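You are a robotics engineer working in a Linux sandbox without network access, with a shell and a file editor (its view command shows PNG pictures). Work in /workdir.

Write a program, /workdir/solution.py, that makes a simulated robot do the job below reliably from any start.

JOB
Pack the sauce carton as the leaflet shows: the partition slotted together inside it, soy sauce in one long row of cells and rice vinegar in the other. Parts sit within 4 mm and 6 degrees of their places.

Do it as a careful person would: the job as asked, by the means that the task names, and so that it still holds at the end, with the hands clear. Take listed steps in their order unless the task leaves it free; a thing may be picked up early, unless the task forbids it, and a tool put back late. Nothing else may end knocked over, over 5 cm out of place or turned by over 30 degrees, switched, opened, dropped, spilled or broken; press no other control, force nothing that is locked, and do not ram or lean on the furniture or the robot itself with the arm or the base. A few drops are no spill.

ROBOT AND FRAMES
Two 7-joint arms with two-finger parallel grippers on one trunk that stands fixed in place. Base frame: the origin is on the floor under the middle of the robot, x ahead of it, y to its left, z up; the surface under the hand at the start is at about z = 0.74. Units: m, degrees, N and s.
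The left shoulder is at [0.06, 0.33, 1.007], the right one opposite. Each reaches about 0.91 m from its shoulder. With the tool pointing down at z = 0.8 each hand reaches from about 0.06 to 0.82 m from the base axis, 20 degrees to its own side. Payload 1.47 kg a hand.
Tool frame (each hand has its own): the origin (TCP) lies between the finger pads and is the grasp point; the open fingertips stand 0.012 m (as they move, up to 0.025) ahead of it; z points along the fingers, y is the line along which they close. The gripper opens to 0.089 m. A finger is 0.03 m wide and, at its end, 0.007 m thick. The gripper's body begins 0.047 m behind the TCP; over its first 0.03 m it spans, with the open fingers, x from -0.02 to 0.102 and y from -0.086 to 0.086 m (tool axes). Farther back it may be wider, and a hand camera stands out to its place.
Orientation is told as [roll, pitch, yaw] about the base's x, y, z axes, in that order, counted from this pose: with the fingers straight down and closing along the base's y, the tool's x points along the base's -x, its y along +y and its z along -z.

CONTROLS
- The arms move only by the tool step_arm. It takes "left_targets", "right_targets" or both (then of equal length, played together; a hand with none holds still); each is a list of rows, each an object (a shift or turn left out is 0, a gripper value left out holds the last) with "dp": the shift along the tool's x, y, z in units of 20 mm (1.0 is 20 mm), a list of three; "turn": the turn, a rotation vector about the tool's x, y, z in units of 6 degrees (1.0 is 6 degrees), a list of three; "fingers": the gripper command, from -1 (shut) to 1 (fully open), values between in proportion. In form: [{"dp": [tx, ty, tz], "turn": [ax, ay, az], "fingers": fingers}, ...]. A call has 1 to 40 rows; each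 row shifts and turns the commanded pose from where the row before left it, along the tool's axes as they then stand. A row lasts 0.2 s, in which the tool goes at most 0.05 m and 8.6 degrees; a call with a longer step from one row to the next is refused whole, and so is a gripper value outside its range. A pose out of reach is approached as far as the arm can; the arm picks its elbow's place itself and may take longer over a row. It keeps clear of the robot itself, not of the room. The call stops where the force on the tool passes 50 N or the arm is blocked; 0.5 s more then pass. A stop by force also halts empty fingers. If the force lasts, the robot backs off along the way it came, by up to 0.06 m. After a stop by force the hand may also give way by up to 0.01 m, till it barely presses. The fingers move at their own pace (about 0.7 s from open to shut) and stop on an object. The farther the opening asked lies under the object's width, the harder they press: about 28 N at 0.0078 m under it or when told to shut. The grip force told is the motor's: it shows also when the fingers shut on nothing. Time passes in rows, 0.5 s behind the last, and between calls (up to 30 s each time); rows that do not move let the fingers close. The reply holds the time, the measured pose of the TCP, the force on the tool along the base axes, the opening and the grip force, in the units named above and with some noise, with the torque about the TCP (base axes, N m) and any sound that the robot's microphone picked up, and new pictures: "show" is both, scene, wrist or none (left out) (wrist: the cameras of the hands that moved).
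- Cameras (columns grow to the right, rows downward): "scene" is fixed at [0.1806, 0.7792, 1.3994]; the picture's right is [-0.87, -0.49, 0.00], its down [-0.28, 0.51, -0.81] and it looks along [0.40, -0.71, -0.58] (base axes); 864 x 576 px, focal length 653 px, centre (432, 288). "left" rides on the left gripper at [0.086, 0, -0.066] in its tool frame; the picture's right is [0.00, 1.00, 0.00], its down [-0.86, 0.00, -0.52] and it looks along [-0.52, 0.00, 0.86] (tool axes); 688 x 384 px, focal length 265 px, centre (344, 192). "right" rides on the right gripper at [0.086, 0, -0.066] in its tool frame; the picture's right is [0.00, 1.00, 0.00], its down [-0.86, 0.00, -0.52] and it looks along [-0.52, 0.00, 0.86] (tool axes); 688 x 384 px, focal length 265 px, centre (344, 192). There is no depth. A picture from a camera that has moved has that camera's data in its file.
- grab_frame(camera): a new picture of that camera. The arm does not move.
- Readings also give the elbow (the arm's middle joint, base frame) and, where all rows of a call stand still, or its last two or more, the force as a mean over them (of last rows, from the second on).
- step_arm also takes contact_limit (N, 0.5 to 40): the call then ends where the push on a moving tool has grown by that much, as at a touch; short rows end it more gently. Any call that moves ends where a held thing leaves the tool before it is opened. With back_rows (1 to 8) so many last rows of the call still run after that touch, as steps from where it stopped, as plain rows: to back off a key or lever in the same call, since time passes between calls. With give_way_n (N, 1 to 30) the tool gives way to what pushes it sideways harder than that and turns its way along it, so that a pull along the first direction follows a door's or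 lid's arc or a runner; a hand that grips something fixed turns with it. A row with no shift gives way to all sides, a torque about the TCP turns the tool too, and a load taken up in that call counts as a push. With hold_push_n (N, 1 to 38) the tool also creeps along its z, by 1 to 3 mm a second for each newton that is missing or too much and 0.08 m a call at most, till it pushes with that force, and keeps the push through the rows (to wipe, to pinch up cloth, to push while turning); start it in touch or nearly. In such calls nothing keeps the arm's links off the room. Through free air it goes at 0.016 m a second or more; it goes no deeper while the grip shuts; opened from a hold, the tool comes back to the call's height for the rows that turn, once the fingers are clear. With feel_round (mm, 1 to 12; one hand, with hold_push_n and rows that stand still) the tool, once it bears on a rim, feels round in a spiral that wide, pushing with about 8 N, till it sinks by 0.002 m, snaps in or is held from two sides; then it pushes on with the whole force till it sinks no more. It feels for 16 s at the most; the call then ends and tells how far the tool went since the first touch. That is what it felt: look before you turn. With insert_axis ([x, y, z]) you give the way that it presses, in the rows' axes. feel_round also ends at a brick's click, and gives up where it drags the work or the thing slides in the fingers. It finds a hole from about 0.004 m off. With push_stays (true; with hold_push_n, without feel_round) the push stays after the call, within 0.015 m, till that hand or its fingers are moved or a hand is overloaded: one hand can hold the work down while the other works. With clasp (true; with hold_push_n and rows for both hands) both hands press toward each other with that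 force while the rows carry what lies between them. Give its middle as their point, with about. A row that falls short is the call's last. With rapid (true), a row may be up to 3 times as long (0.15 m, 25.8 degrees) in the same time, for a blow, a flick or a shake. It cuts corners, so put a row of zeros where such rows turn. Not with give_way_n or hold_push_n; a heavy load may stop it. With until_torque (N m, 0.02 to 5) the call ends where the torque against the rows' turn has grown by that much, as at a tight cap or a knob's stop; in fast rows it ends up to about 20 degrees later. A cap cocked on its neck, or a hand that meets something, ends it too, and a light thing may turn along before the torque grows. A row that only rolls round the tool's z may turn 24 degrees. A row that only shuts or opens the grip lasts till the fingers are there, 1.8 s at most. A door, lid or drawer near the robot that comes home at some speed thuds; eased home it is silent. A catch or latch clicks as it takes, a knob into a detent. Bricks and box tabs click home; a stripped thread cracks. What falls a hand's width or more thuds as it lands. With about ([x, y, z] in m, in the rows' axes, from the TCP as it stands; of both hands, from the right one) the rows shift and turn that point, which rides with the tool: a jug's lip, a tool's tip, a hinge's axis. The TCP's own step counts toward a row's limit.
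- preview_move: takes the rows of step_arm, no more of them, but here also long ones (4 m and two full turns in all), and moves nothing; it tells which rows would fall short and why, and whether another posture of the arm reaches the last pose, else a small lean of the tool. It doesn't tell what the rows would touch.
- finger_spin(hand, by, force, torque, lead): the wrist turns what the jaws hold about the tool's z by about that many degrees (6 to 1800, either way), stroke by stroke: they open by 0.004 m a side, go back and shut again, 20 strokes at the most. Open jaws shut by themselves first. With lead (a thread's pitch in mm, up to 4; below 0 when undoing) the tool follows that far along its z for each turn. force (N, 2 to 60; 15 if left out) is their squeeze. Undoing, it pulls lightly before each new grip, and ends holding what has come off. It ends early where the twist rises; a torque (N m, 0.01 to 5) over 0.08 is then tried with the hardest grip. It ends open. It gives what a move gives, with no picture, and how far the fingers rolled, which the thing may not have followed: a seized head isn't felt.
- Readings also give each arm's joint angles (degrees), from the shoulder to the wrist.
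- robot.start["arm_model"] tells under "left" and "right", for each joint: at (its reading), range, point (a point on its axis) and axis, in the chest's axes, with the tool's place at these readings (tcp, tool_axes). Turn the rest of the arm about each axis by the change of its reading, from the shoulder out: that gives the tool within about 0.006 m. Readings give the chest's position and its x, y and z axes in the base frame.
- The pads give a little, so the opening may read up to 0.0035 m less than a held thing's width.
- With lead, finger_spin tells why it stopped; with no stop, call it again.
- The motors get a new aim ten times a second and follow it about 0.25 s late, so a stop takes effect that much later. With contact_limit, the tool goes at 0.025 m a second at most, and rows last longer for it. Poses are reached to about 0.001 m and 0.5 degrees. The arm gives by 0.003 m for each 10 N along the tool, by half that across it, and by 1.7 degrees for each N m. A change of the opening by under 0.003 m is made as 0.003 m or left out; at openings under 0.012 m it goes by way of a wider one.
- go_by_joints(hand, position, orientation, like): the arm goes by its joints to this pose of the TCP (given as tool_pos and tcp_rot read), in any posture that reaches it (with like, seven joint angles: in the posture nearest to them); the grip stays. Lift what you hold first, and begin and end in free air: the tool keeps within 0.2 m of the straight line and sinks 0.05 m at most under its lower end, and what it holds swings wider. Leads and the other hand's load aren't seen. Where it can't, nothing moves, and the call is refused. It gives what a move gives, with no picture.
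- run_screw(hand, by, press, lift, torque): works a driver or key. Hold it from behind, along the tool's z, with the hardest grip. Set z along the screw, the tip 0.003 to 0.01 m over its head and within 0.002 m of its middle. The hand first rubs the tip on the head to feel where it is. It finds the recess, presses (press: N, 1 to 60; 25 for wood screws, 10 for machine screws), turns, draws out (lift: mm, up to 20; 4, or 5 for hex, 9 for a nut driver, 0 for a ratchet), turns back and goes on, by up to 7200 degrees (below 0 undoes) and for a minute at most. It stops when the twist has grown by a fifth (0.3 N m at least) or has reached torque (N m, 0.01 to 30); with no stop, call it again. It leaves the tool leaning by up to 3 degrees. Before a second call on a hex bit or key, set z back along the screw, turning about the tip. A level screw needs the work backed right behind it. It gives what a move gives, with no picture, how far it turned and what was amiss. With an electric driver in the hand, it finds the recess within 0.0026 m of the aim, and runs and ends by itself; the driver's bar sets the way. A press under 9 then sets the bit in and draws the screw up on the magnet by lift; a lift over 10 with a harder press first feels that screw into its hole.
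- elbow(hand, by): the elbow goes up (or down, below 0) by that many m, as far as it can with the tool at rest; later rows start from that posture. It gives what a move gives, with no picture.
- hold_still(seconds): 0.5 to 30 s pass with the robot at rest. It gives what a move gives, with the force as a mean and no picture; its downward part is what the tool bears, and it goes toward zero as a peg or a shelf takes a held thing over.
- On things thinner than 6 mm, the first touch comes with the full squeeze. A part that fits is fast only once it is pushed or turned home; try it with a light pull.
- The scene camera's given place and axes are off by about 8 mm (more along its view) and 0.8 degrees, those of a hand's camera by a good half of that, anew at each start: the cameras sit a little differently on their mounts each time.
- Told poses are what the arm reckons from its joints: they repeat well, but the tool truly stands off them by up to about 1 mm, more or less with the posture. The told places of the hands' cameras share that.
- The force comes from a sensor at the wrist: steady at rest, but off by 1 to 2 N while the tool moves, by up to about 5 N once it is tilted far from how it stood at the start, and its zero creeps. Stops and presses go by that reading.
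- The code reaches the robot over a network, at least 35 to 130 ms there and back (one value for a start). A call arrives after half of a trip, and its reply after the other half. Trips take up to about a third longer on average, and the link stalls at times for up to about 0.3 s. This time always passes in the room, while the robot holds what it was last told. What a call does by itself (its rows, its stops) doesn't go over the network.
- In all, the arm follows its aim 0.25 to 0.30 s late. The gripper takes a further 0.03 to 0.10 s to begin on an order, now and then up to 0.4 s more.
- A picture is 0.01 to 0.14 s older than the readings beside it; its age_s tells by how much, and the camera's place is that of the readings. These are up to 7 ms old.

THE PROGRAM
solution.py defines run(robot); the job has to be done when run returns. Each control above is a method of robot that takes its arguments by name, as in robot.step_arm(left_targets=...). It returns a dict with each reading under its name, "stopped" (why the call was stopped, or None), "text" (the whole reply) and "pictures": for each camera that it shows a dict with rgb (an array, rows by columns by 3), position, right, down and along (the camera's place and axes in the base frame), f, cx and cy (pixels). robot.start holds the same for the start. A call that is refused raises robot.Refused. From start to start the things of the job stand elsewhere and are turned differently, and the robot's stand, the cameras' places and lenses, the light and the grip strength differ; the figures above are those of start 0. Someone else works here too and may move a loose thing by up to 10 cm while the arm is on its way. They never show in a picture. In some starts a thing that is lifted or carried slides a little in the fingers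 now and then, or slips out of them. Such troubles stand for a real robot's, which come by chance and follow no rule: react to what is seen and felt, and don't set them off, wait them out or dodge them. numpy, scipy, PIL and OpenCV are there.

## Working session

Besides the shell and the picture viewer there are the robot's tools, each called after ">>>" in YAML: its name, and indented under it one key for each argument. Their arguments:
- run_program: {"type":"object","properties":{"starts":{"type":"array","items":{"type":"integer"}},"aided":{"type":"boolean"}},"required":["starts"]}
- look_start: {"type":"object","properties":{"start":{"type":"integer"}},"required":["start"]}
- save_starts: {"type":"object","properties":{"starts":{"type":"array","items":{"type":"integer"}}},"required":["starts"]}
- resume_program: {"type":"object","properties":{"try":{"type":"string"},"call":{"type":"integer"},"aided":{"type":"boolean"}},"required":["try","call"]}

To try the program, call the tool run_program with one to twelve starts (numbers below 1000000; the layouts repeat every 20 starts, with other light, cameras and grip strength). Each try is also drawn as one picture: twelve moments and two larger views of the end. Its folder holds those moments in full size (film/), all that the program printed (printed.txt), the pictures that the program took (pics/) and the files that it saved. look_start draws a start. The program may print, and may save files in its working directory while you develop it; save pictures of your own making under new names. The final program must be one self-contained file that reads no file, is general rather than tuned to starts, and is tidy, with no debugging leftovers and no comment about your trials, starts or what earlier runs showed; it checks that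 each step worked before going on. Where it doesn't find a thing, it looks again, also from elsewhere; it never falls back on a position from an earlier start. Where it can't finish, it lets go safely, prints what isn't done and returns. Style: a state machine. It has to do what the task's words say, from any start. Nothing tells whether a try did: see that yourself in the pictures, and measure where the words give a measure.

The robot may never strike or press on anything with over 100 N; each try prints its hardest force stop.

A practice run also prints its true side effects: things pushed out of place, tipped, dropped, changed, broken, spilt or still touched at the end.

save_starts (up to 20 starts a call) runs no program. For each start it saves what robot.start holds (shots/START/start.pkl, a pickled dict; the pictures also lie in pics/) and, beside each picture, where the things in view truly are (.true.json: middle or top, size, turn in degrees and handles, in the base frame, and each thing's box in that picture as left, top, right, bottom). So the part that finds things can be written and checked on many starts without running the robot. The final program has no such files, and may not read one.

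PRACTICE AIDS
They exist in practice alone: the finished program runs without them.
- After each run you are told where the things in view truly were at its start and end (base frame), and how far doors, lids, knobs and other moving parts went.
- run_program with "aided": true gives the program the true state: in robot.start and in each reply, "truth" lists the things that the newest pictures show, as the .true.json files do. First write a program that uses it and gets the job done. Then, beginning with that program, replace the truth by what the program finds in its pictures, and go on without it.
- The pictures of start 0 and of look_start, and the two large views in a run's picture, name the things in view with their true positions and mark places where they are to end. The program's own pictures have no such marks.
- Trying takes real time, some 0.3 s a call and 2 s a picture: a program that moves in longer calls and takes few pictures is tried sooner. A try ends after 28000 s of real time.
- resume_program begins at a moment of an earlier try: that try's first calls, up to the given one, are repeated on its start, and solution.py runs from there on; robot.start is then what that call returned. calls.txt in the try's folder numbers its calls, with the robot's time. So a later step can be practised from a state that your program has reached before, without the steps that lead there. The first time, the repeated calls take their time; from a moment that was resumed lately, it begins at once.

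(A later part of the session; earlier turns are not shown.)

```bash
cd /workdir/dev; wc -l src/*; cat build.sh; cat src/a_head.py src/b_arm.py
```

```text
   169 src/a_head.py
   169 src/b_arm.py
   173 src/c_world.py
   276 src/d_view.py
   151 src/d_vsearch.py
   229 src/d_wfallen.py
    74 src/e_grip.py
   252 src/e_plan.py
   155 src/e_rescue.py
   719 src/f_packer.py
  2367 total
#!/bin/bash
cd /workdir; cat dev/src/*.py > /tmp/final.py
if [ "$1" == final ]; then cp /tmp/final.py solution.py; else cat /tmp/final.py dev/wrap.py $2 > solution.py; fi
python3 -m pyflakes /tmp/final.py 2>/dev/null; python3 -c "import ast;ast.parse(open('solution.py').read())"; wc -l solution.py
"""Pack the sauce carton: slot the partition together inside it, then fill one long
row of cells with soy sauce and the other with rice vinegar.

Lengths are in metres and angles in degrees, in the robot's base frame unless a name
says otherwise.
"""
import itertools
from collections import Counter
from contextlib import suppress
from dataclasses import dataclass, field, replace
from enum import Enum, auto
from functools import cached_property

import cv2
import numpy as np
from scipy import ndimage
from scipy.optimize import least_squares
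from scipy.spatial.transform import Rotation

# ----------------------------------------------------------------------------------
# The things and the gripper
# ----------------------------------------------------------------------------------
TABLE = 0.74                       # height of the table top
CARD = 0.004                       # thickness of the carton's and the strips' card
CARTON = np.array([0.229, 0.117, 0.066])
STRIP_LENGTH = {"long": 0.219, "short": 0.107}
STRIP_HEIGHT = 0.090
SLOTS = {"long": (-0.05625, 0.0, 0.05625), "short": (0.0,)}     # they open upward in the long strip, downward in a short one
CELL = np.array([0.05625, 0.0565])  # distance between cells, along and across the carton
HOLDER = np.array([0.250, 0.215, 0.026])
HOLDER_SLOTS = [("long", [0.0, 0.025, 0.010]), ("short", [0.058, -0.035, 0.010]),
                ("short", [-0.058, -0.090, 0.010]), ("short", [-0.058, 0.090, 0.010])]
BOTTLE_HEIGHT = 0.150
BOTTLE_RADIUS = 0.024
CAP_RADIUS = 0.0133
BOTTLE_PROFILE = np.array([[0.000, BOTTLE_RADIUS], [0.072, BOTTLE_RADIUS], [0.090, 0.0210], [0.108, 0.0150],
                           [0.120, 0.0115], [0.128, CAP_RADIUS], [BOTTLE_HEIGHT, CAP_RADIUS]])
LEAFLET = np.array([0.420, 0.152, 0.265])   # width, and the depth and height of its slope
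LEAFLET_BASE = np.array([0.420, 0.193, 0.004])
FULL_OPENING = 0.0888
FINGER_WIDTH = 0.030

SAUCES = ("soy", "vinegar")
NAMES = {"long": "long strip", "short": "short strip", "soy": "soy sauce bottle", "vinegar": "rice vinegar bottle"}

ORIGIN = np.zeros(3)
UP = np.array([0.0, 0.0, 1.0])
POINTING_DOWN = np.diag([-1.0, 1.0, -1.0])


class Setback(Exception):
    """A step did not work; the state machine looks again and retries."""


class Moved(Setback):
    """Something is not where it was seen, so the table has to be surveyed anew."""


# ----------------------------------------------------------------------------------
# Geometry
# ----------------------------------------------------------------------------------
def heading(angle):
    """The level unit vector at this angle from the x axis."""
    return np.array([np.cos(np.radians(angle)), np.sin(np.radians(angle)), 0.0])


def bearing(vector):
    return float(np.degrees(np.arctan2(vector[1], vector[0])))


def wrap(angle, period=360.0):
    return (angle + period / 2) % period - period / 2


def unit(vectors):
    return vectors / np.maximum(np.linalg.norm(vectors, axis=-1, keepdims=True), 1e-12)


def at_height(point, z):
    return np.array([point[0], point[1], z])


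def gap(a, b):
    """The level distance between two points."""
    return float(np.hypot(a[0] - b[0], a[1] - b[1]))


def turned(yaw=0.0, pitch=0.0, roll=0.0):
    cy, cp, cr = np.cos(np.radians([yaw, pitch, roll]))
    sy, sp, sr = np.sin(np.radians([yaw, pitch, roll]))
    return np.array([[cy * cp, cy * sp * sr - sy * cr, cy * sp * cr + sy * sr],
                     [sy * cp, sy * sp * sr + cy * cr, sy * sp * cr - cy * sr],
                     [-sp, cp * sr, cp * cr]])


@dataclass(frozen=True, eq=False)
class Frame:
    """A rigid placement: origin p, and axes in the columns of R."""
    p: np.ndarray
    R: np.ndarray

    def __matmul__(self, other):
        return Frame(self.p + self.R @ other.p, self.R @ other.R)

    def inverse(self):
        return Frame(-self.R.T @ self.p, self.R.T)

    def to_world(self, points):
        return np.asarray(points) @ self.R.T + self.p

    def to_local(self, points):
        return (np.asarray(points) - self.p) @ self.R

    @property
    def yaw(self):
        return bearing(self.R[:, 0])

    @property
    def lean(self):
        return float(np.degrees(np.arccos(np.clip(self.R[2, 2], -1, 1))))


def upright(point, yaw=0.0):
    return Frame(np.asarray(point, float), turned(yaw))


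EITHER_WAY = (upright(ORIGIN), upright(ORIGIN, 180))


@dataclass(frozen=True, eq=False)
class Pose:
    """A pose of a hand. The yaw is not wrapped, so it also tells how the wrist is
    wound; the pitch tips the fingers toward the side that the camera is on."""
    p: np.ndarray
    yaw: float
    pitch: float = 0.0
    roll: float = 0.0

    @property
    def frame(self):
        return Frame(self.p, turned(self.yaw, self.pitch, self.roll) @ POINTING_DOWN)

    def shifted(self, shift):
        return replace(self, p=self.p + shift)

    def at_height(self, z):
        return replace(self, p=at_height(self.p, z))

    def turn_to(self, other):
        return float(np.linalg.norm([other.yaw - self.yaw, other.pitch - self.pitch, other.roll - self.roll]))

    def toward(self, other, share):
        return Pose(*(a + share * (b - a) for a, b in zip(vars(self).values(), vars(other).values())))


def pose_of(frame, near_yaw):
    roll, pitch, yaw = Rotation.from_matrix(frame.R @ POINTING_DOWN).as_euler("xyz", degrees=True)
    return Pose(frame.p, near_yaw + wrap(yaw - near_yaw), pitch, roll)


def waypoints(poses, step, turn):
    """The poses along a path, at most `step` and `turn` apart, without the first."""
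    out = []
    for a, b in zip(poses, poses[1:]):
        count = max(1, int(np.ceil(max(np.linalg.norm(b.p - a.p) / step, a.turn_to(b) / turn))))
        out += [a.toward(b, (k + 1) / count) for k in range(count)]
    return out


# ----------------------------------------------------------------------------------
# Arms
# ----------------------------------------------------------------------------------
class Arm:
    """One arm: what it can reach, and moves that check where they ended."""

    MAX_ROWS = 40
    WIND_MARGIN = 20.0

    def __init__(self, robot, side):
        self.robot, self.side = robot, side
        self.sign = 1.0 if side == "left" else -1.0
        model = robot.start["arm_model"][side]
        joints = np.array(model["point"])
        axis = np.array(model["axis"][6])
        lever = np.array(model["tcp"]) - joints[5]
        self.shoulder = joints[0] + robot.start["chest position"]
        self.upper_arm, self.forearm = np.linalg.norm(joints[3] - joints[1]), np.linalg.norm(joints[4] - joints[3])
        self.tool_length = abs(lever @ axis)
        self.wrist_offset = np.linalg.norm(np.cross(lever, axis))
        self.reading = robot.start
        start = self.tool
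        self.aim = pose_of(start, self.yaw_for(start.p, self.read("joint angles")[6] + 180.0))
        self.mount = start.inverse() @ told_camera(robot.start["pictures"][side])
        self.calibrated = False

    def read(self, name):
        return self.reading[f"{self.side}_{name}"]

    @property
    def tool(self):
        roll, pitch, yaw = self.read("tcp_rot")
        return Frame(np.array(self.read("tool_pos")), turned(yaw, pitch, roll) @ POINTING_DOWN)

    @property
    def pose(self):
        return pose_of(self.tool, self.aim.yaw)

    @property
    def opening(self):
        return self.read("width")

    # The wind is the hand's yaw counted from the wrist's end stop, where the camera
    # faces the shoulder; at 180 the camera is on the far side.
    def yaw_for(self, point, wind):
        return bearing(point - self.shoulder) + self.sign * wind

    def wind(self, pose):
        return self.sign * (pose.yaw - bearing(pose.p - self.shoulder))

    def unwound(self, pose):
        """The same pose with the yaw at which the wrist can take it."""
        return replace(pose, yaw=self.yaw_for(pose.p, self.wind(pose) % 360.0))

    def slack(self, pose):
        """How much farther the arm could stretch in this pose; below 0 it can't take it."""
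        if not self.WIND_MARGIN <= self.wind(pose) <= 360.0 - self.WIND_MARGIN:
            return -1.0
        axis = pose.frame.R[:, 2]
        root = pose.p - self.tool_length * axis - self.shoulder
        along = root @ axis
        wrist = np.hypot(along, np.linalg.norm(root - along * axis) - self.wrist_offset)
        if wrist < 0.17 or gap(root, (0, 0)) < 0.16:
            return -1.0
        # With the elbow on top, the wrist must not bend straight up: it would twist to its stop on the way.
        droop = np.arccos(min(1.0, (wrist ** 2 + self.forearm ** 2 - self.upper_arm ** 2) / (2 * wrist * self.forearm)))
        _, sideways, upward = axis @ turned(bearing(root), np.degrees(droop - np.arctan2(root[2], gap(root, (0, 0)))))
        if upward > 0.6 * abs(sideways) - 0.1:
            return -1.0
        return self.upper_arm + self.forearm - 0.008 - wrist

    def rows(self, poses, step, turn):
        rows, last = [], self.aim.frame
        for pose in waypoints([self.aim, *poses], step, turn):
            change = last.inverse() @ pose.frame
            spin = Rotation.from_matrix(change.R).as_rotvec(degrees=True)
            rows.append(({"dp": list(change.p / 0.02), "turn": list(spin / 6.0)}, pose))
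            last = pose.frame
        return rows

    def send(self, rows, **options):
        self.reading = self.robot.step_arm(**{f"{self.side}_targets": rows}, **options)
        return self.reading["stopped"]

    def go(self, *poses, speed=0.2, opening=None, touch=None):
        """Move through the poses. With `touch` (N), stop at a push that strong and
        return True. Any other stop, or a miss of the last pose, is a setback."""
        rows = self.rows(poses, speed * 0.2, 8.0)
        if opening is not None:
            rows[0][0]["fingers"] = 2 * opening / FULL_OPENING - 1
        options = {"contact_limit": touch} if touch else {}
        for first in range(0, len(rows), self.MAX_ROWS):
            batch = rows[first:first + self.MAX_ROWS]
            stopped = self.send([row for row, _ in batch], **options)
            path = [self.aim] + [pose for _, pose in batch]
            nearest = min(path, key=self.miss)
            if touch and stopped and "as much as was asked" in stopped:
                self.aim = replace(nearest, p=self.tool.p)
                return True
            self.aim = path[-1]
            if stopped or self.miss(self.aim) > 0.003:
                stopped = stopped or self.send([{}, {}])
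                # Rows count from the commanded pose, and that is where the hand is unless something holds it back.
                if stopped or np.linalg.norm(self.read("ft_force")) < 8:
                    self.aim = pose_of(self.tool, nearest.yaw)
            if stopped or self.miss(path[-1]) > 0.007:
                raise Setback(f"the {self.side} arm did not get to its pose" + (f": {stopped}" if stopped else ""))
        return False

    def miss(self, pose):
        """How far the hand is from a pose, with a turn counted at 0.1 m from the tool."""
        tool, wanted = self.tool, pose.frame
        return np.linalg.norm(tool.p - wanted.p) + 0.07 * np.linalg.norm(tool.R - wanted.R)

    def corrected(self, pose):
        """The aim that makes up for the arm's present sag on the way to a near pose."""
        now, aim = self.pose, self.aim
        return Pose(pose.p + aim.p - now.p, pose.yaw + aim.yaw - now.yaw,
                    pose.pitch + aim.pitch - now.pitch, pose.roll + aim.roll - now.roll)

    def settle(self, pose):
        """Go to a near pose, and once more by what the readings say is still missing."""
        self.go(self.corrected(pose), speed=0.1)
        if self.miss(pose) > 0.0004:
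            self.go(self.corrected(pose), speed=0.1)

    def set_fingers(self, opening):
        """Open or shut the fingers, and wait until they are at rest."""
        self.send([{"fingers": 2 * opening / FULL_OPENING - 1}])
        for _ in range(3):
            before = self.opening
            if abs(before - opening) < 0.002 or self.read("grasp_force") > 10:
                break
            self.send([{}])
        if self.reading["stopped"]:
            self.aim = self.pose

    def wait(self, seconds):
        self.reading = self.robot.hold_still(seconds=seconds)

    def look(self):
        self.send([{}], show="wrist")
        return View(self.reading["pictures"][self.side], self.tool, self.opening, self.mount, self.side)

    def rest_pose(self, pitch=0.0):
        """Out of the other arm's way and high over everything."""
        point = np.array([0.30, 0.50 * self.sign, 1.10])
        return Pose(point, self.yaw_for(point, 180), pitch)

    def straighten(self):
        """Go to the rest pose by the joints, into the posture with the elbow on top."""
        pose, joints = self.rest_pose(), self.read("joint angles")
        like = [-self.sign * bearing(pose.p - self.shoulder), joints[1], 0, joints[3], 0, joints[5], 0]
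        self.reading = self.robot.go_by_joints(hand=self.side, position=list(pose.p),
                                               orientation=[0, 0, wrap(pose.yaw)], like=like)
        self.aim = pose if self.miss(pose) < 0.005 else pose_of(self.tool, pose.yaw)

    def is_twisted(self):
        """Whether the upper arm or the forearm has rolled nearly to its stop, or the wrist has flipped."""
        joints = self.read("joint angles")
        return max(abs(joints[2]), abs(joints[4])) > 140 or joints[5] < 0

    def raise_elbow(self):
        """Keep the elbow on top: when it swings out, the shoulder joint runs to its stop."""
        wrist = self.tool.to_world(-self.tool_length * UP) - self.shoulder
        if abs((self.read("elbow") - self.shoulder) @ np.cross(UP, unit(at_height(wrist, 0)))) > 0.05:
            self.reading = self.robot.elbow(hand=self.side, by=0.2)
```

```bash
cd /workdir/dev; sed -n 1,420p src/f_packer.py
```

```text
# ----------------------------------------------------------------------------------
# The state machine
# ----------------------------------------------------------------------------------
class State(Enum):
    SET_OUT = auto()        # both arms to their rest poses
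    SURVEY = auto()         # look over the table; find the carton, the holder and the leaflet
    EXAMINE = auto()        # look closer, calibrate the cameras, take stock of the parts
    CHOOSE = auto()         # plan the next step of the leaflet
    PULL_CARTON = auto()    # slide the empty carton into reach
    STRAIGHTEN = auto()     # push a crooked strip straight
    SEEK = auto()           # look for parts that have fallen
    GATHER = auto()         # take up a fallen strip
    HAND_OVER = auto()      # pass it to the other hand, which takes it by its top edge
    PICK = auto()
    CARRY = auto()
    INSERT = auto()
    RELEASE = auto()
    CHECK = auto()          # see that the part is in its place
    RECOVER = auto()        # get clear after a setback
    INSPECT = auto()        # look over the full carton
    FINISH = auto()         # let go of anything held, and clear the hands
    DONE = auto()


# Rounds of table points to look at, each with the wrist's wind. A later round is made
# only while something is missing.
SURVEY_ROUNDS = [
    (180, {"right": [(0.45, -0.50), (0.79, -0.38), (0.62, -0.10), (0.44, -0.20)],
           "left": [(0.45, 0.43), (0.70, 0.40), (0.77, 0.08), (0.46, 0.06)]}),
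    (215, {"right": [(0.42, -0.28), (0.68, -0.60), (0.76, -0.12)], "left": [(0.44, 0.24), (0.74, 0.42), (0.64, -0.06)]}),
    (140, {"right": [(0.44, -0.58), (0.66, -0.30), (0.60, 0.06)], "left": [(0.46, 0.54), (0.68, 0.24), (0.46, 0.04)]}),
]
CARTON_VIEWS = [(75, 12, 0.27), (180, 20, 0.25), (285, 12, 0.27)]     # wind, pitch, distance
SPARE_VIEWS = [(120, 25, 0.29), (240, 25, 0.29), (180, 35, 0.31)]
HOLDER_VIEWS = [[(180, 20, 0.27), (95, 15, 0.25)], [(220, 15, 0.22), (130, 15, 0.22)], [(260, 10, 0.20), (160, 25, 0.22)]]
INSPECTION_VIEWS = [(180, 31, 0.27), (130, 25, 0.27), (230, 25, 0.27)]
RING = (60, 120, 180, 240, 300)         # winds for looking at something from all sides
RETRY_SHIFTS = (0, 0.002, -0.002, 0.004, -0.004)    # along the finger pads, for each try to put a part down
SLOT_PLAY = 12                          # mm that the top of a strip may lean out of its slot
PLACE_TOLERANCE = 0.003
TURN_TOLERANCE = 4.5
MAX_SETBACKS = 25


class Packer:
    def __init__(self, robot):
        self.robot = robot
        self.arms = [Arm(robot, "left"), Arm(robot, "right")]
        self.arm = self.arms[0]     # the one at work; the other one rests
        self.world = World()
        self.views = []
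        self.rounds = 0             # of looking, since anything was last moved
        self.setbacks = 0
        self.setback = None         # the latest
        self.tries = Counter()      # of each remedy, since a part was last packed
        self.inspections = 0
        self.job = None
        self.grip = None
        self.rescue = None
        self.lost_at = None         # where a part last left the hand
        self.blocked = 0            # times that the held part has failed to go in
        self.faults = []

    def run(self):
        state = State.SET_OUT
        while state is not State.DONE:
            if self.setbacks > MAX_SETBACKS + 3:
                state = State.FINISH
            try:
                state = getattr(self, state.name.lower())()
            except (Setback, self.robot.Refused) as setback:
                print(f"{state.name}: {setback}")
                self.setbacks += 1
                self.setback, state = setback, State.RECOVER

    def alarm(self, what):
        """A close look disagrees with the survey. If two new surveys have not changed that,
        it is the look that is at fault, and the hand goes on by touch."""
        self.tries[what] += 1
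        if self.tries[what] <= 2:
            raise Moved(what)

    # ---- Moving and looking --------------------------------------------------------
    def load(self, arm):
        """The grip or the rescue whose part this arm holds, if any."""
        if self.grip and arm is self.job.arm:
            return self.grip
        return self.rescue if self.rescue and arm is self.rescue.arm and self.rescue.is_held() else None

    def travel(self, arm, goal, opening=None):
        laden = self.load(arm)
        balls = laden_balls(laden.part, laden.held) if laden else gripper_balls(max(arm.opening, opening or 0))
        path = route(self.world, arm, arm.aim, goal, balls, SLIDE_ROOM if laden else 0.0)
        if not path:
            raise Setback(f"the {arm.side} arm has no free way")
        # Down among the bottles the hand goes by feel, in case something is not where it is thought to be.
        depth = TABLE + BOTTLE_HEIGHT + 0.005 - lowest(moved_balls(goal.frame, balls))
        above = highest(arm, goal, min([arm.aim, *path][-2].p[2], goal.p[2] + depth))
        arm.go(*path[:-1], above, opening=opening)
        if not same_pose(above, goal) and arm.go(goal, touch=8):
            raise Setback(f"the {arm.side} hand met something on its way down")
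        arm.raise_elbow()

    def rest(self, arm):
        self.travel(arm, arm.rest_pose(arm.aim.pitch if self.load(arm) else 0.0))

    def use(self, arm):
        if arm is not self.arm:
            self.rest(self.arm)
        self.arm = arm

    def look_at(self, arm, target, ways):
        """Pictures of the target, in those of the ways (wind, pitch, distance) that the arm can take."""
        views = []
        for pose in filter(None, (viewpoint(self.world, arm, target, *way) for way in ways)):
            self.use(arm)
            self.travel(arm, pose, FULL_OPENING)
            views.append(arm.look())
        return views

    def free_arms(self):
        """The arms that hold nothing, the one at work first."""
        arms = [arm for arm in self.arms if not self.load(arm)]
        return sorted(arms, key=lambda arm: arm is not self.arm)

    def hulls(self, *without):
        """What may hide things, the part in the hand included."""
        held = Part(self.grip.part.kind, self.job.arm.tool @ self.grip.held).hulls() if self.grip else []
        return self.world.without(*without).hulls() + held

    def refit_carton(self, views, window, support=0.6):
        """Place the carton anew, in those directions that the pictures fix well; False
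        if it is not within `window` mm of where it was."""
        before = self.world.carton
        fit = fit_outline(views, RIM, before, self.hulls(), (window, window, window / 2))
        if fit.seen >= 12 and fit.support > support:
            change = before.inverse() @ fit.frame
            self.world.move_carton(nudged(before, np.array([*change.p[:2] * 1000, change.yaw]) * (fit.doubt < 0.5)))
        return fit.seen < 12 or fit.support > support

    def refit_holder(self, views, window):
        """Place the holder anew, and the strips in it along with it; False if it is not
        within `window` mm of where it was."""
        world = self.world
        fit = fit_outline(views, HOLDER_TOP, world.holder, self.hulls(), (window, window, window / 2))
        if fit.seen >= 12 and fit.support > 0.4:
            for part in world.loose(*STRIP_LENGTH):
                part.frame = part.frame if part.fallen else fit.frame @ world.holder.inverse() @ part.frame
            world.holder = fit.frame
        return fit.seen < 12 or fit.support > 0.6

    def check_carton(self, view):
        """Place the carton anew by its rim. The bottles in it hide that, so their caps must agree, too."""
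        stayed = self.refit_carton([view], 8)
        caps = [fit_outline([view], CAP_TOP, part.frame, self.hulls(part), (6, 6, 0))
                for part in self.world.packed() if not part.is_strip]
        if not stayed or sum(cap.support - 0.5 for cap in caps if cap.seen >= 16) < 0:
            self.alarm("the carton has moved")

    def check_bystanders(self, view):
        """See that the picture shows no bare table where a loose bottle should stand."""
        for part in self.world.loose(*SAUCES):
            core = part.frame.to_world([[0, 0, z] for z in np.arange(0.02, 0.14, 0.01)])
            if (colour_at([view], "table", core, self.hulls(part)) or 0) > 0.6:
                self.alarm(f"a {NAMES[part.kind]} has moved")

    def needs(self, *kinds):
        """How many parts of these kinds are neither packed, nor held, nor found."""
        held = self.grip is not None and self.grip.part.kind in kinds
        return sum(seat.kind in kinds for seat in self.world.open_seats()) - len(self.world.loose(*kinds)) - held

    def strips_to_go(self):
        return any(seat.kind in STRIP_LENGTH for seat in self.world.open_seats())

    def look_again(self, missing):
        if self.rounds < len(SURVEY_ROUNDS):
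            return State.SURVEY
        if self.grip and self.job.seat:     # take the part back, so that both hands can look
            self.turn_back()
            return State.CARRY
        self.faults.append(missing)
        return State.FINISH

    # ---- Finding the things --------------------------------------------------------
    def set_out(self):
        for arm in self.arms:
            arm.straighten()
        return State.SURVEY

    def survey(self):
        world = self.world
        if self.rounds == 0:
            self.views = []
        wind, points = SURVEY_ROUNDS[self.rounds]
        for arm in self.free_arms():
            for point in points[arm.side]:
                self.views += self.look_at(arm, at_height(point, TABLE), [(wind, 31, 0.47)])
        self.rounds += 1
        holder = find_box(self.views, HOLDER, HOLDER_TOP)
        if not holder and self.strips_to_go() and not self.grip:
            return self.look_again("the strip holder was not found")
        world.holder = holder or world.holder
        contents = [world.carton.to_local(hull) for part in world.packed() for hull in part.hulls()]
        carton = find_box(self.views, CARTON, RIM, contents, world.holder)
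        if not carton:
            return self.look_again("the carton was not found")
        world.move_carton(carton)
        world.leaflet = find_leaflet(self.views) or world.leaflet
        return State.EXAMINE

    def examine(self):
        world, close = self.world, []
        for arm in self.free_arms():
            nearest_to_holder = arm is min(self.arms, key=lambda arm: gap(arm.shoulder, world.holder.p))
            views = []
            if not arm.calibrated or not close:
                views += self.look_at(arm, world.carton.p + CARTON[2] * UP, CARTON_VIEWS)
            if self.strips_to_go() and nearest_to_holder:
                views += self.look_at(arm, world.holder.p + STRIP_HEIGHT * UP, HOLDER_VIEWS[self.rounds - 1])
            if not arm.calibrated:
                views += self.calibrate(arm, views)
            close += views
        if not self.refit_carton(close, 16, 0.4):
            return self.look_again("the carton was not found")
        if self.grip:
            return State.CARRY
        self.take_stock(self.views + close, close)
        may_have_fallen = self.lost_at is not None or self.rounds > 1
        return State.SEEK if self.needs(*STRIP_LENGTH) or self.needs(*SAUCES) and may_have_fallen else State.CHOOSE

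    def calibrate(self, arm, close):
        """Calibrate a hand's camera; returns the pictures that it took in addition."""
        world, more = self.world, []
        for ways in ([], SPARE_VIEWS):
            more += self.look_at(arm, world.carton.p + CARTON[2] * UP, ways)
            views = [view for view in self.views if view.side == arm.side] + close + more
            mount = calibrate(views, [(RIM, world.carton), (HOLDER_TOP, world.holder)], self.hulls())
            if mount:
                arm.mount, arm.calibrated = mount, True
                return more
        raise Setback(f"the {arm.side} camera does not see enough of the carton")

    def take_stock(self, views, close):
        world = self.world
        world.parts = world.packed() if len(world.packed()) > 1 else []     # by itself, the long strip may have tipped
        world.leaflet = find_leaflet(views) or world.leaflet
        world.bare = find_bare_table(views)
        for seat in world.open_seats():
            if seat.kind == world.open_seats()[0].kind:
                frame = sight(close, Part(seat.kind, seat.frame(world.carton)), self.hulls(), 3)
                world.parts += [Part(seat.kind, frame, seat)] if frame else []
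        for part in (part for part in world.packed() if part.kind == "short"):
            fit = fit_outline(close, STRIP_TOP["short"], part.seat.frame(world.carton), self.hulls(part), (0, 4, 20))
            part.frame = fit.frame if fit.support > 0.5 else part.frame
        if self.strips_to_go():
            self.refit_holder(close, 16)
            fillings = [[sight_slot(close, holder, *slot, 3 if self.rounds == 1 else SLOT_PLAY) for slot in HOLDER_SLOTS]
                        for holder in (world.holder, world.holder @ upright(ORIGIN, 180))]
            world.parts += max(([part for part in filling if part] for filling in fillings), key=len)
        hulls = self.hulls()
        for kind in SAUCES:
            found = [part for part in find_standing(views, kind, hulls)
                     if all(gap(part.frame.p, other.frame.p) > 0.02 for other in world.packed() if not other.is_strip)]
            world.parts += found[:self.needs(kind)]

    # ---- Choosing ------------------------------------------------------------------
    def choose(self):
        world = self.world
        if not world.open_seats():
            return State.INSPECT
        self.rescue = plan_rescue(world, self.arms, self.tries["rescue"] // 2)
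        if self.rescue:
            return State.GATHER
        if (self.needs(*STRIP_LENGTH) or self.needs(*SAUCES) and self.rounds) and self.rounds < len(SURVEY_ROUNDS):
            return State.SURVEY
        if not world.packed() and not seats_in_reach(world, self.arms, world.carton, 0.006):
            return State.PULL_CARTON
        self.job = plan_packing(world, self.arms)
        if self.tries["push"] < 4 and not (self.job and self.job.part.fallen) and plan_straightening(world, self.arms):
            return State.STRAIGHTEN
        if not self.job:
            kind = world.open_seats()[0].kind
            return self.look_again(f"the next {NAMES[kind]} " + ("is out of reach" if world.loose(kind) else "was not found"))
        return State.PICK

    def pull_carton(self):
        """Hook the shut fingers behind a wall and draw the carton along."""
        plan = plan_pull(self.world, self.arms)
        return self.push(*plan) if plan else self.look_again("the carton is out of reach")

    def straighten(self):
        self.tries["push"] += 1
        return self.push(*plan_straightening(self.world, self.arms))

    def push(self, arm, pose, shift):
        """Come down into the carton with the fingers shut, and push along the shift."""
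        self.use(arm)
        self.rounds = 0
        self.travel(arm, pose.shifted(LOOK_RISE * UP), 0.0)
        before = self.world.carton
        self.check_carton(arm.look())
        if gap(before.p, self.world.carton.p) > 0.005:
            raise Moved("the carton has shifted")
        if arm.go(*map(arm.corrected, [pose, pose.shifted(shift)]), touch=8):
            raise Setback("the push in the carton met too much resistance")
        back = pose.shifted(shift - 0.006 * unit(shift))
        arm.go(back, back.shifted(LOOK_RISE * UP), speed=0.08)
        return State.SURVEY

    # ---- Fallen parts --------------------------------------------------------------
    def seek(self):
        """Look from all sides where a part was lost, in later rounds round the carton and the holder."""
        world = self.world
        places = [world.holder.p if self.lost_at is None else self.lost_at, world.carton.p, world.holder.p]
        views = self.views[-8:] + self.look_round(at_height(places[self.rounds - 1], TABLE + 0.05), lambda wind: (wind, -10, 0.32))
        for kind in NAMES:
            while self.needs(kind) and (part := self.find_fallen(shape_of(kind), views)):
                world.parts.append(part)
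        return State.CHOOSE

    def look_round(self, point, way):
        arm = min(self.arms, key=lambda arm: gap(arm.shoulder, point) - 0.1 * arm.sign)
        return self.look_at(arm, point, map(way, RING))

    def find_fallen(self, shape, views):
        """Look closer at whatever looks like a missing part; the first that is one, or None."""
        world = self.world
        for frame in shape.find([EdgeView(view, known_lines(world)) for view in views], world):
            close = self.look_round(frame.to_world(shape.middle), lambda wind: facing(self.arm, frame, wind))
            frame, score = shape.refine([EdgeView(view, known_lines(world)) for view in close or views], frame, [4] * 6)
            self.note(frame, score)
            part = shape.part_at(frame)
            stands = score > 0.2 and frame.lean < 30 and sight(close, part, self.hulls(), 3)
            if (score > shape.good_score or stands) and shape.is_possible(world, frame.p[None], frame.R[None])[0]:
                return part
        return None

    def gather(self):
        rescue = self.rescue
        arm, part = rescue.arm, rescue.part
        self.use(arm)
        self.rounds, self.job, self.lost_at = 0, None, part.frame.p
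        self.tries["rescue"] += 1
        self.travel(arm, rescue.way_in()[0], rescue.opening)
        if rescue.pinch:
            self.pinch()
        else:
            self.reach_in(arm, rescue.way_in()[-1])
        if not rescue.is_held():
            raise Setback(f"the fingers missed the fallen {NAMES[part.kind]}")
        self.world.parts.remove(part)
        if not rescue.meeting:
            self.take_on(rescue.carry)
        if arm.go(arm.aim.shifted(rescue.way_out()), touch=8):
            raise Setback(f"the fallen {NAMES[part.kind]} is caught")
        return State.HAND_OVER if rescue.meeting else State.CARRY

    def reach_in(self, arm, pose):
        """Go along the fingers to a grasp of a strip's faces, and shut them."""
        arm.settle(pose.shifted(-0.04 * pose.frame.R[:, 2]))
        if arm.go(arm.corrected(pose), touch=4) and arm.miss(pose) > 0.008:
            raise Setback("the hand met something on its way to the strip")
        arm.set_fingers(0.0)

    def pinch(self):
        """Come down beside the strip as far as what it lies on, slide one finger into the slot, and shut."""
        rescue, arm, part = self.rescue, self.rescue.arm, self.rescue.part
        frame, score = Face(part.kind).refine([EdgeView(arm.look())], part.frame, [1.5, 0.1, 1.5, 0.1, 1.5, 0.1])
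        self.note(frame, score)
        part.frame = frame if score > 0.3 else part.frame
        _, outside, pick = rescue.way_in()
        arm.settle(outside.shifted(0.015 * UP))
        touched = arm.go(arm.corrected(outside.shifted(-0.002 * UP)), touch=3)
        rise = (arm.tool.p[2] - pick.p[2] + 0.001 * touched) * UP
        if rise[2] > 0.006:
            raise Setback("the hand met something on its way down beside the strip")
        arm.settle(outside.shifted(rise))
        arm.go(arm.corrected(outside.toward(pick, 1.2).shifted(rise)), speed=0.02, touch=4)
        arm.set_fingers(0.0)

    def hand_over(self):
        rescue, carry = self.rescue, self.rescue.carry
        giver, taker = rescue.arm, carry.arm
        self.travel(giver, giver.unwound(pose_of(rescue.meeting @ rescue.held.inverse(), 0)))
        view, strip = giver.look(), giver.tool @ rescue.held
        if not rescue.is_held():
            raise Setback(f"the {NAMES[carry.part.kind]} has slipped out")
        if rescue.pinch:
            frame, score = Face(carry.part.kind).refine([EdgeView(view)], strip, [1.5, 1.5, 1.5, 3, 2, 1])
            self.note(frame, score)
            strip = frame if score > 0.3 else strip
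        grasp = taker.unwound(pose_of(strip @ carry.held.inverse(), 0))
        taker.go(grasp.shifted(-0.12 * grasp.frame.R[:, 2]), grasp.shifted(-0.06 * grasp.frame.R[:, 2]), opening=0.030)
        self.reach_in(taker, grasp)
        if not is_holding(taker, CARD):
            raise Setback(f"the {taker.side} hand missed the {NAMES[carry.part.kind]}")
        giver.set_fingers(giver.opening + 0.004 if rescue.pinch else FACE_OPENING)
        back = giver.aim.shifted(-0.012 * giver.tool.R[:, 2])
        giver.go(back, speed=0.03)
        giver.go(back.shifted(-0.07 * giver.tool.R[:, 2]))
        self.take_on(carry)
        self.rest(giver)
        return State.CARRY

    def take_on(self, carry):
        self.job, self.arm, self.rescue = carry, carry.arm, None
        self.grip, self.blocked = Grip(carry.part, carry.held, carry.arm.look()), 0

    def give_up_rescue(self):
        """Put a strip that is in the fingers back where it lay, and let go of it."""
        rescue, self.rescue = self.rescue, None
        arm, taker = rescue.arm, rescue.carry.arm
        if rescue.meeting and gap(taker.tool.p, rescue.meeting.p) < 0.25:
            if is_holding(taker, CARD) and not rescue.is_held():
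                return self.take_on(rescue.carry)
            taker.set_fingers(0.030)
            taker.go(taker.aim.shifted(-0.08 * taker.tool.R[:, 2]), taker.rest_pose())
        if not rescue.is_held():
            self.lost_at = arm.tool.p
        elif arm.miss(rescue.way_in()[-1]) > 0.01:
```

```bash
cd /workdir/dev; sed -n 420,720p src/f_packer.py; cat src/e_grip.py
```

```text
        elif arm.miss(rescue.way_in()[-1]) > 0.01:
            self.travel(arm, rescue.way_in()[-1].shifted(rescue.way_out()))
            arm.go(rescue.way_in()[-1], touch=3)
        arm.set_fingers(rescue.opening)

    def note(self, frame, score):
        pass

    # ---- Handling one part ---------------------------------------------------------
    def pick(self):
        job, world = self.job, self.world
        arm, part = job.arm, job.part
        self.use(arm)
        self.rounds = 0
        self.travel(arm, job.pick.shifted(LOOK_RISE * UP), jaw_width(part, job.held))
        view = arm.look()
        self.locate(part, view)
        self.check_bystanders(view)
        pick = min(hand_poses(arm, part, job.held, part.frame), key=job.pick.turn_to)
        if not is_free(world.without(part), arm, pick, 0.04, arm.opening, 0.0):
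            raise Setback(f"the {NAMES[part.kind]} can't be taken as planned")
        arm.settle(pick.shifted(0.04 * UP))
        if arm.go(arm.corrected(pick), touch=6):
            raise Setback(f"the hand met something on its way down to the {NAMES[part.kind]}")
        arm.set_fingers(0.0)
        view = arm.look()
        if not self.is_holding():
            raise Setback(f"the fingers missed the {NAMES[part.kind]}")
        part.frame = pick.frame @ job.held
        off = arm.tool.p - pick.p
        hand = replace(pick, p=arm.tool.p - (off @ pick.frame.R[:, 1]) * pick.frame.R[:, 1], pitch=arm.pose.pitch)
        self.grip, self.blocked = Grip(part, hand.frame.inverse() @ part.frame, view), 0
        world.parts.remove(part)
        arm.go(arm.aim.shifted(LIFT * UP), speed=0.05)
        return State.CARRY

    def locate(self, part, view):
        """Place the part anew from the picture taken just over it."""
        if part.fallen:
            frame, score = Body(part.kind).refine([EdgeView(view)], part.frame, [0.1, 4, 2, 3, 0.1, 0.1])
            self.note(frame, score)
            frame = frame if score > 0.15 else None
        elif part.is_strip and box_distance(part.frame.p[None], self.world.holder, HOLDER)[0] < 0:
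            if not self.refit_holder([view], 5):
                self.alarm("the strip holder has moved")
            frame = sight([view], part, self.hulls(part), SLOT_PLAY, 0.75)
            if frame and gap(frame.p, part.frame.p) > 0.003:    # it leans in its slot; the fingers will right it
                frame = part.frame
        else:
            frame = sight([view], part, self.hulls(part), 10 if part.is_strip else 18)
        if not frame:
            self.alarm(f"the {NAMES[part.kind]} is not where it was")
        part.frame = frame or part.frame

    def is_holding(self):
        return is_holding(self.job.arm, grip_width(self.job.part, self.job.held))

    def follow_part(self):
        """Take a picture and see how the part sits in the fingers. A strip that hangs badly
        is taken back to be gripped anew, a bottle only if it is not yet under way."""
        job, grip = self.job, self.grip
        view = job.arm.look()
        if not self.is_holding():
            raise Setback(f"the {NAMES[grip.part.kind]} has slipped out")
        known = grip.part.fallen or grip.follow(view)
        if grip.part.is_strip and (not known or abs(grip.tilt) > 4 or grip.slide > 0.02):
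            self.turn_back()
        elif grip.slide > 0.012 and gap(job.arm.tool.p, grip.part.frame.p) < 0.02:
            self.turn_back()
        return view

    def turn_back(self):
        if self.job.seat:
            self.job.seat, self.job.target, self.blocked = None, self.grip.part.frame, 0

    def placing(self):
        """The hand's pose that puts the held part in its place, as things stand now."""
        job, grip = self.job, self.grip
        if job.seat:
            job.target = job.seat.frame(self.world.carton)
        poses = placings(self.world, job.arm, grip.part, grip.held, job.target, job.seat)
        if not poses:
            raise Setback(f"the {NAMES[grip.part.kind]} can't be put in its place")
        if gap(job.arm.aim.p, poses[0].p) < 0.015:
            return min(poses, key=job.arm.aim.turn_to)
        return poses[0]

    def carry(self):
        job, arm = self.job, self.job.arm
        self.use(arm)
        self.follow_part()
        seat, hover = job.seat, self.placing().shifted(hover_rise(job.part, job.seat) * UP)
        self.travel(arm, highest(arm, hover, hover.p[2] + SLIDE_ROOM))
        view = self.follow_part()
        if seat:
            self.check_carton(view)
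        return State.INSERT if job.seat is seat else State.CARRY

    def insert(self):
        """Lower the part until it touches. If that is too early, go up and aim anew."""
        job, grip, arm = self.job, self.grip, self.job.arm
        part, place = grip.part, self.placing()
        hover = place.shifted(hover_rise(part, job.seat) * UP)
        lower = {"long": self.lower_long, "short": self.lower_short}.get(part.kind, self.lower) if job.seat else self.lower
        if lower(place, hover.shifted(-0.008 * UP) if part.is_strip else highest(arm, hover, arm.aim.p[2])):
            return State.RELEASE
        self.blocked += 1
        arm.go(arm.aim.at_height(hover.p[2]), speed=0.05)
        if self.blocked == len(RETRY_SHIFTS):
            self.blocked = 0
            raise Setback(f"the {NAMES[part.kind]} does not go down into its place")
        return State.CARRY

    def feel_down(self, place, *path):
        """Go along the path until something touches; how high over its place that leaves the hand."""
        arm = self.job.arm
        arm.go(*map(arm.corrected, path), touch=2.5 if self.grip.part.is_strip else 4.0)
        return arm.tool.p[2] - place.p[2]

    def lower(self, place, above):
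        """Straight down. The touch may come a little early, if the part has slid in the fingers."""
        part = self.grip.part
        shift = RETRY_SHIFTS[self.blocked] * heading(place.yaw)
        self.job.arm.settle(above.shifted(shift))
        height = self.feel_down(place, place.shifted(shift - (0.014 if part.fallen else 0.006) * UP))
        return height < (0.012 if part.is_strip else 0.030)

    def lower_long(self, place, above):
        """The long strip has a millimetre to spare at each end. Dip one end in, bring it
        up against its wall, and only then level the strip."""
        arm, held, rim = self.job.arm, self.grip.held, CARTON[2] - CARD
        seated = place.frame @ held

        def hand(along, rise, tilt):
            return pose_of(seated @ Frame(np.array([along, 0, rise]), turned(pitch=tilt)) @ held.inverse(), place.yaw)

        dip, home = -0.005 - 0.002 * self.blocked, 0.004 + 0.002 * self.blocked     # the carton gives way to the push
        arm.settle(hand(dip, above.p[2] - place.p[2] + 0.004, 4))
        if self.feel_down(place, hand(dip, rim, 4)) > rim + 0.003:
            return False
        arm.go(*map(arm.corrected, [hand(home + 0.001, rim, 4), hand(home, rim - 0.002, 3)]), speed=0.02)
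        self.world.move_carton(Frame(seated.to_world([home, 0, -CARD]), self.world.carton.R))
        return self.feel_down(place, hand(home, rim - 0.010, 0), hand(home, -0.006, 0)) < 0.012

    def lower_short(self, place, above):
        """Come down beside the crossing, where the short strip's slot straddles the long
        strip and keeps it upright, and slide along to the long strip's slot. It then goes
        down until the fingers meet the long strip."""
        arm, half = self.job.arm, STRIP_HEIGHT / 2
        shift = RETRY_SHIFTS[self.blocked] * heading(place.yaw)
        beside = shift + 0.010 * heading(place.yaw + 90)
        arm.settle(above.shifted(beside))
        height = self.feel_down(place, place.shifted(beside + (half - 0.004) * UP))
        self.heights = [height]
        if height > half + 0.010:
            return False
        arm.settle(place.shifted(beside + (height + 0.003) * UP))
        final = self.feel_down(place, place.shifted(shift + (height + 0.003) * UP), place.shifted(shift - 0.004 * UP))
        self.heights += [final]
        return final < height - 0.005

    def release(self):
        job, arm, part = self.job, self.job.arm, self.job.part
        if part.kind == "long" and job.seat:
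            self.let_stand(arm, part)
        falls = part.kind == "short" and job.seat
        arm.set_fingers(0.016 if falls else jaw_width(part, job.held))
        self.grip, self.rounds = None, 0
        part.frame = job.target
        self.world.parts.append(part)
        arm.go(highest(arm, arm.aim, arm.aim.p[2] + (0.04 if falls else LOOK_RISE)), speed=0.08)
        if falls:
            self.press_home(arm)
        self.lost_at = part.frame.p
        self.setbacks += not job.seat
        return State.CHECK if job.seat else State.SURVEY

    def let_stand(self, arm, part):
        """The long strip stands on its 4 mm edge and tips easily. Ease the fingers open
        round it, and shut them again for as long as it comes to rest against one."""
        standing = upright(at_height((arm.tool @ self.grip.held).p, TABLE + CARD), arm.pose.yaw)
        for attempt in range(14):
            held_at = top_edge_offset(arm.look(), standing)
            for opening, seconds in ((0.007, 2.0), (0.0125, 1.5)):
                arm.set_fingers(opening)
                arm.wait(seconds)
            first = top_edge_offset(arm.look(), standing)
            if abs(first - held_at) < 0.0022 and abs(top_edge_offset(arm.look(), standing) - first) < 0.0004:
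                return
            arm.set_fingers(0.0)
            if attempt % 2:
                down = arm.aim
                arm.go(down.shifted(0.004 * UP), speed=0.04)
                arm.go(down.shifted(-0.003 * UP), touch=2.5)
        raise Setback("the long strip does not stand by itself")

    def press_home(self, arm):
        """Press lightly on the crossing, and feel that the short strip is all the way down."""
        arm.set_fingers(0.0)
        above = arm.aim
        flush = above.shifted((PARTITION_TOP - lowest(moved_balls(above.frame, gripper_balls(0.0)))) * UP)
        for force in (3.0, 10.0):
            arm.go(flush.shifted(-0.004 * UP), touch=force)
            proud = self.proud = arm.tool.p[2] - flush.p[2]
            if proud < 0.003:
                break
        arm.go(above, speed=0.08, opening=0.030)
        if proud >= 0.003:
            raise Setback("the short strip does not go all the way down")

    def check(self):
        part, seat = self.job.part, self.job.seat
        view = self.job.arm.look()
        self.check_carton(view)
        part.frame = seat.frame(self.world.carton)
        frame = sight([view], part, self.hulls(part), 8)
        if not frame:
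            raise Setback(f"the {NAMES[part.kind]} does not stand where it was put")
        part.frame = frame
        if self.is_seated(part, seat) or part.kind == "short" or self.tries["reseat"] == 2:
            part.seat = seat
            self.tries.clear()
        else:
            print(f"CHECK: the {NAMES[part.kind]} is off its place")
            self.tries["reseat"] += 1
        self.check_bystanders(view)
        return State.CHOOSE

    def is_seated(self, part, seat):
        place = seat.frame(self.world.carton)
        turn = abs(wrap(part.frame.yaw - place.yaw, 180)) if part.is_strip else 0.0
        return gap(part.frame.p, place.p) < PLACE_TOLERANCE and turn < TURN_TOLERANCE

    # ---- Setbacks and the end ------------------------------------------------------
    def recover(self):
        arm = self.arm
        arm.wait(1.5)
        self.rounds = 0
        if self.rescue:
            self.give_up_rescue()
            arm = self.arm
        if self.grip and not self.is_holding():
            self.grip, self.lost_at = None, self.job.arm.tool.p
        if not self.load(arm) and self.job and arm is self.job.arm and arm.read("grasp_force") > 10:
            arm.set_fingers(jaw_width(self.job.part, self.job.held))
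        if arm.is_twisted():
            with suppress(Setback):
                arm.go(arm.aim.at_height(1.15), speed=0.08)
            arm.straighten()
        arm.go(highest(arm, arm.aim, 1.0), speed=0.08)
        arm.raise_elbow()
        if self.setbacks <= MAX_SETBACKS and (not self.grip or isinstance(self.setback, Moved)):
            return State.SURVEY
        if not self.grip:
            return State.FINISH
        self.grip.failures += 1
        if self.grip.failures >= 2 or self.setbacks > MAX_SETBACKS:
            self.turn_back()
        return State.CARRY

    def inspect(self):
        """Look over the full carton. A bottle that stands off its place is put in anew."""
        world = self.world
        views = self.look_at(self.arm, world.carton.p + STRIP_HEIGHT * UP, INSPECTION_VIEWS)
        if not self.refit_carton(views, 6):
            self.alarm("the carton has moved")
        self.inspections += 1
        self.faults = []
        for part in world.packed():
            frame = sight(views, part, self.hulls(part), 6) or (part.is_strip and part.frame)
            if frame and self.is_seated(Part(part.kind, frame), part.seat):
                continue
            if frame and not part.is_strip and self.inspections < 3:
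                part.frame, part.seat = frame, None
                return State.CHOOSE
            self.faults.append(f"a {NAMES[part.kind]} is not seen in its place")
        return State.FINISH

    def finish(self):
        for step in (self.let_go, *(lambda arm=arm: self.rest(arm) for arm in self.arms)):
            try:
                step()
            except (Setback, self.robot.Refused) as setback:
                print(f"FINISH: {setback}")
        left = [NAMES[seat.kind] for seat in self.world.open_seats()]
        self.faults += [f"{left.count(name)} x {name} not packed" for name in NAMES.values() if name in left]
        print("Not done: " + "; ".join(self.faults) if self.faults else "The carton is packed.")
        return State.DONE

    def let_go(self):
        """Set down what is still held, straight below, and open the fingers."""
        if self.grip:
            arm, grip, self.grip = self.job.arm, self.grip, None
            arm.go(arm.aim.shifted((TABLE - (arm.tool @ grip.held).p[2]) * UP), touch=3.0)
            arm.set_fingers(jaw_width(grip.part, grip.held))
            arm.go(highest(arm, arm.aim, 1.0), speed=0.08)


def run(robot):
    Packer(robot).run()
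# ----------------------------------------------------------------------------------
# Following a part in the hand
# ----------------------------------------------------------------------------------
def surface_lines(part, toward):
    """Lines of points on a part, in its own frame, that a camera on the side `toward`
    sees: along a strip's top edge, or up a bottle and over its cap."""
    if part.is_strip:
        half = STRIP_LENGTH[part.kind] / 2
        return np.array([[[x, y, STRIP_HEIGHT] for x in np.arange(-half, half, 0.0007)] for y in (-0.001, 0, 0.001)])
    side = [(np.interp(z, *BOTTLE_PROFILE.T), z) for z in np.arange(0.002, BOTTLE_HEIGHT, 0.001)]
    top = [(r, BOTTLE_HEIGHT) for r in np.arange(CAP_RADIUS, -CAP_RADIUS - 0.002, -0.001)]
    return np.array([[r * heading(bearing(toward) + turn * np.sign(r)) + z * UP for r, z in side + top]
                     for turn in (-30, -15, 0, 15, 30)])


class Grip:
    """A part in a hand; `held` is its frame in the tool frame. A slide in the fingers
    shows against the picture that was taken when they shut."""

    def __init__(self, part, held, view):
        self.part, self.held, self.first = part, held, held
        self.slide = self.tilt = 0.0
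        self.failures = 0
        lines = surface_lines(part, held.R[0])
        self.lines = held.to_world(lines)
        pixels = view.project(view.tool.to_world(self.lines))
        inside = ((pixels > 4) & (pixels < np.array(view.rgb.shape[1::-1]) - 5)).all(axis=-1)
        way = unit(view.mount.p - self.lines)
        rays = self.lines[..., None, :] + np.arange(0.004, 0.13, 0.006)[:, None] * way[..., None, :]
        hidden = Part(part.kind, held).distance(rays.reshape(-1, 3)).reshape(rays.shape[:-1]).min(axis=-1) < 0.0005
        self.seen = inside & ~hidden
        self.looks = self.sample(view, self.lines[None])[0]

    def sample(self, view, placed):
        """The changes of colour along the lines, as a unit vector for each placing of them."""
        pixels = view.project(view.tool.to_world(placed)).astype(np.float32)
        values = cv2.remap(view.log_colour, pixels.reshape(len(pixels), -1, 2), None, cv2.INTER_LINEAR)
        values = values.reshape(*pixels.shape[:-1], 3)
        steps = np.tanh((values[:, :, 2:] - values[:, :, :-2]) / 0.3) * (self.seen[:, 2:] & self.seen[:, :-2])[..., None]
        return unit(steps.reshape(len(steps), -1))

    def move(self, shift, drop, tilt):
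        """A slide in the fingers: sideways and down in mm, and a tilt between the pads."""
        down = -self.first.R[:, 2]
        return Frame((shift * np.cross([0, 1, 0], down) + drop * down) / 1000, turned(pitch=tilt))

    def best_slide(self, view, ranges):
        """The slide within the ranges that explains the picture best, and how well."""
        tried = np.array(list(itertools.product(*ranges)))
        scores = np.concatenate([self.sample(view, np.array([self.move(*slide).to_world(self.lines) for slide in batch]))
                                 @ self.looks for batch in np.array_split(tried, len(tried) // 100 + 1)])
        best = np.argmax(scores - np.abs(tried) @ [0.01, 0.002, 0.01])
        return tried[best], scores[best]

    def follow(self, view):
        """Update `held` from a new picture. False if the part can't be made out in it."""
        if self.part.is_strip:
            searches = [(np.arange(-3, 3.1, 0.5), np.arange(-3, 14.1, 0.5), np.arange(-3, 3.1, 0.5)),
                        (np.arange(-4, 4.1, 1.0), np.arange(-6, 30.1, 1.0), np.arange(-15, 15.1, 0.75))]
        else:
            searches = [(np.arange(-14, 14.1, 1.0), np.arange(-3, 34.1, 1.0), [0.0])]
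        slide, score = None, 0.0
        for ranges in searches:
            if score < 0.85:
                rough, _ = self.best_slide(view, ranges)
                fine = [value + np.linspace(-0.5, 0.5, 7) * (len(tried) > 1) for value, tried in zip(rough, ranges)]
                slide, score = max((slide, score), self.best_slide(view, fine), key=lambda found: found[1])
        self.score = score
        if score < (0.45 if self.part.is_strip else 0.55):
            return False
        self.held, self.slide, self.tilt = self.move(*slide) @ self.first, np.hypot(*slide[:2]) / 1000, slide[2]
        return True
```

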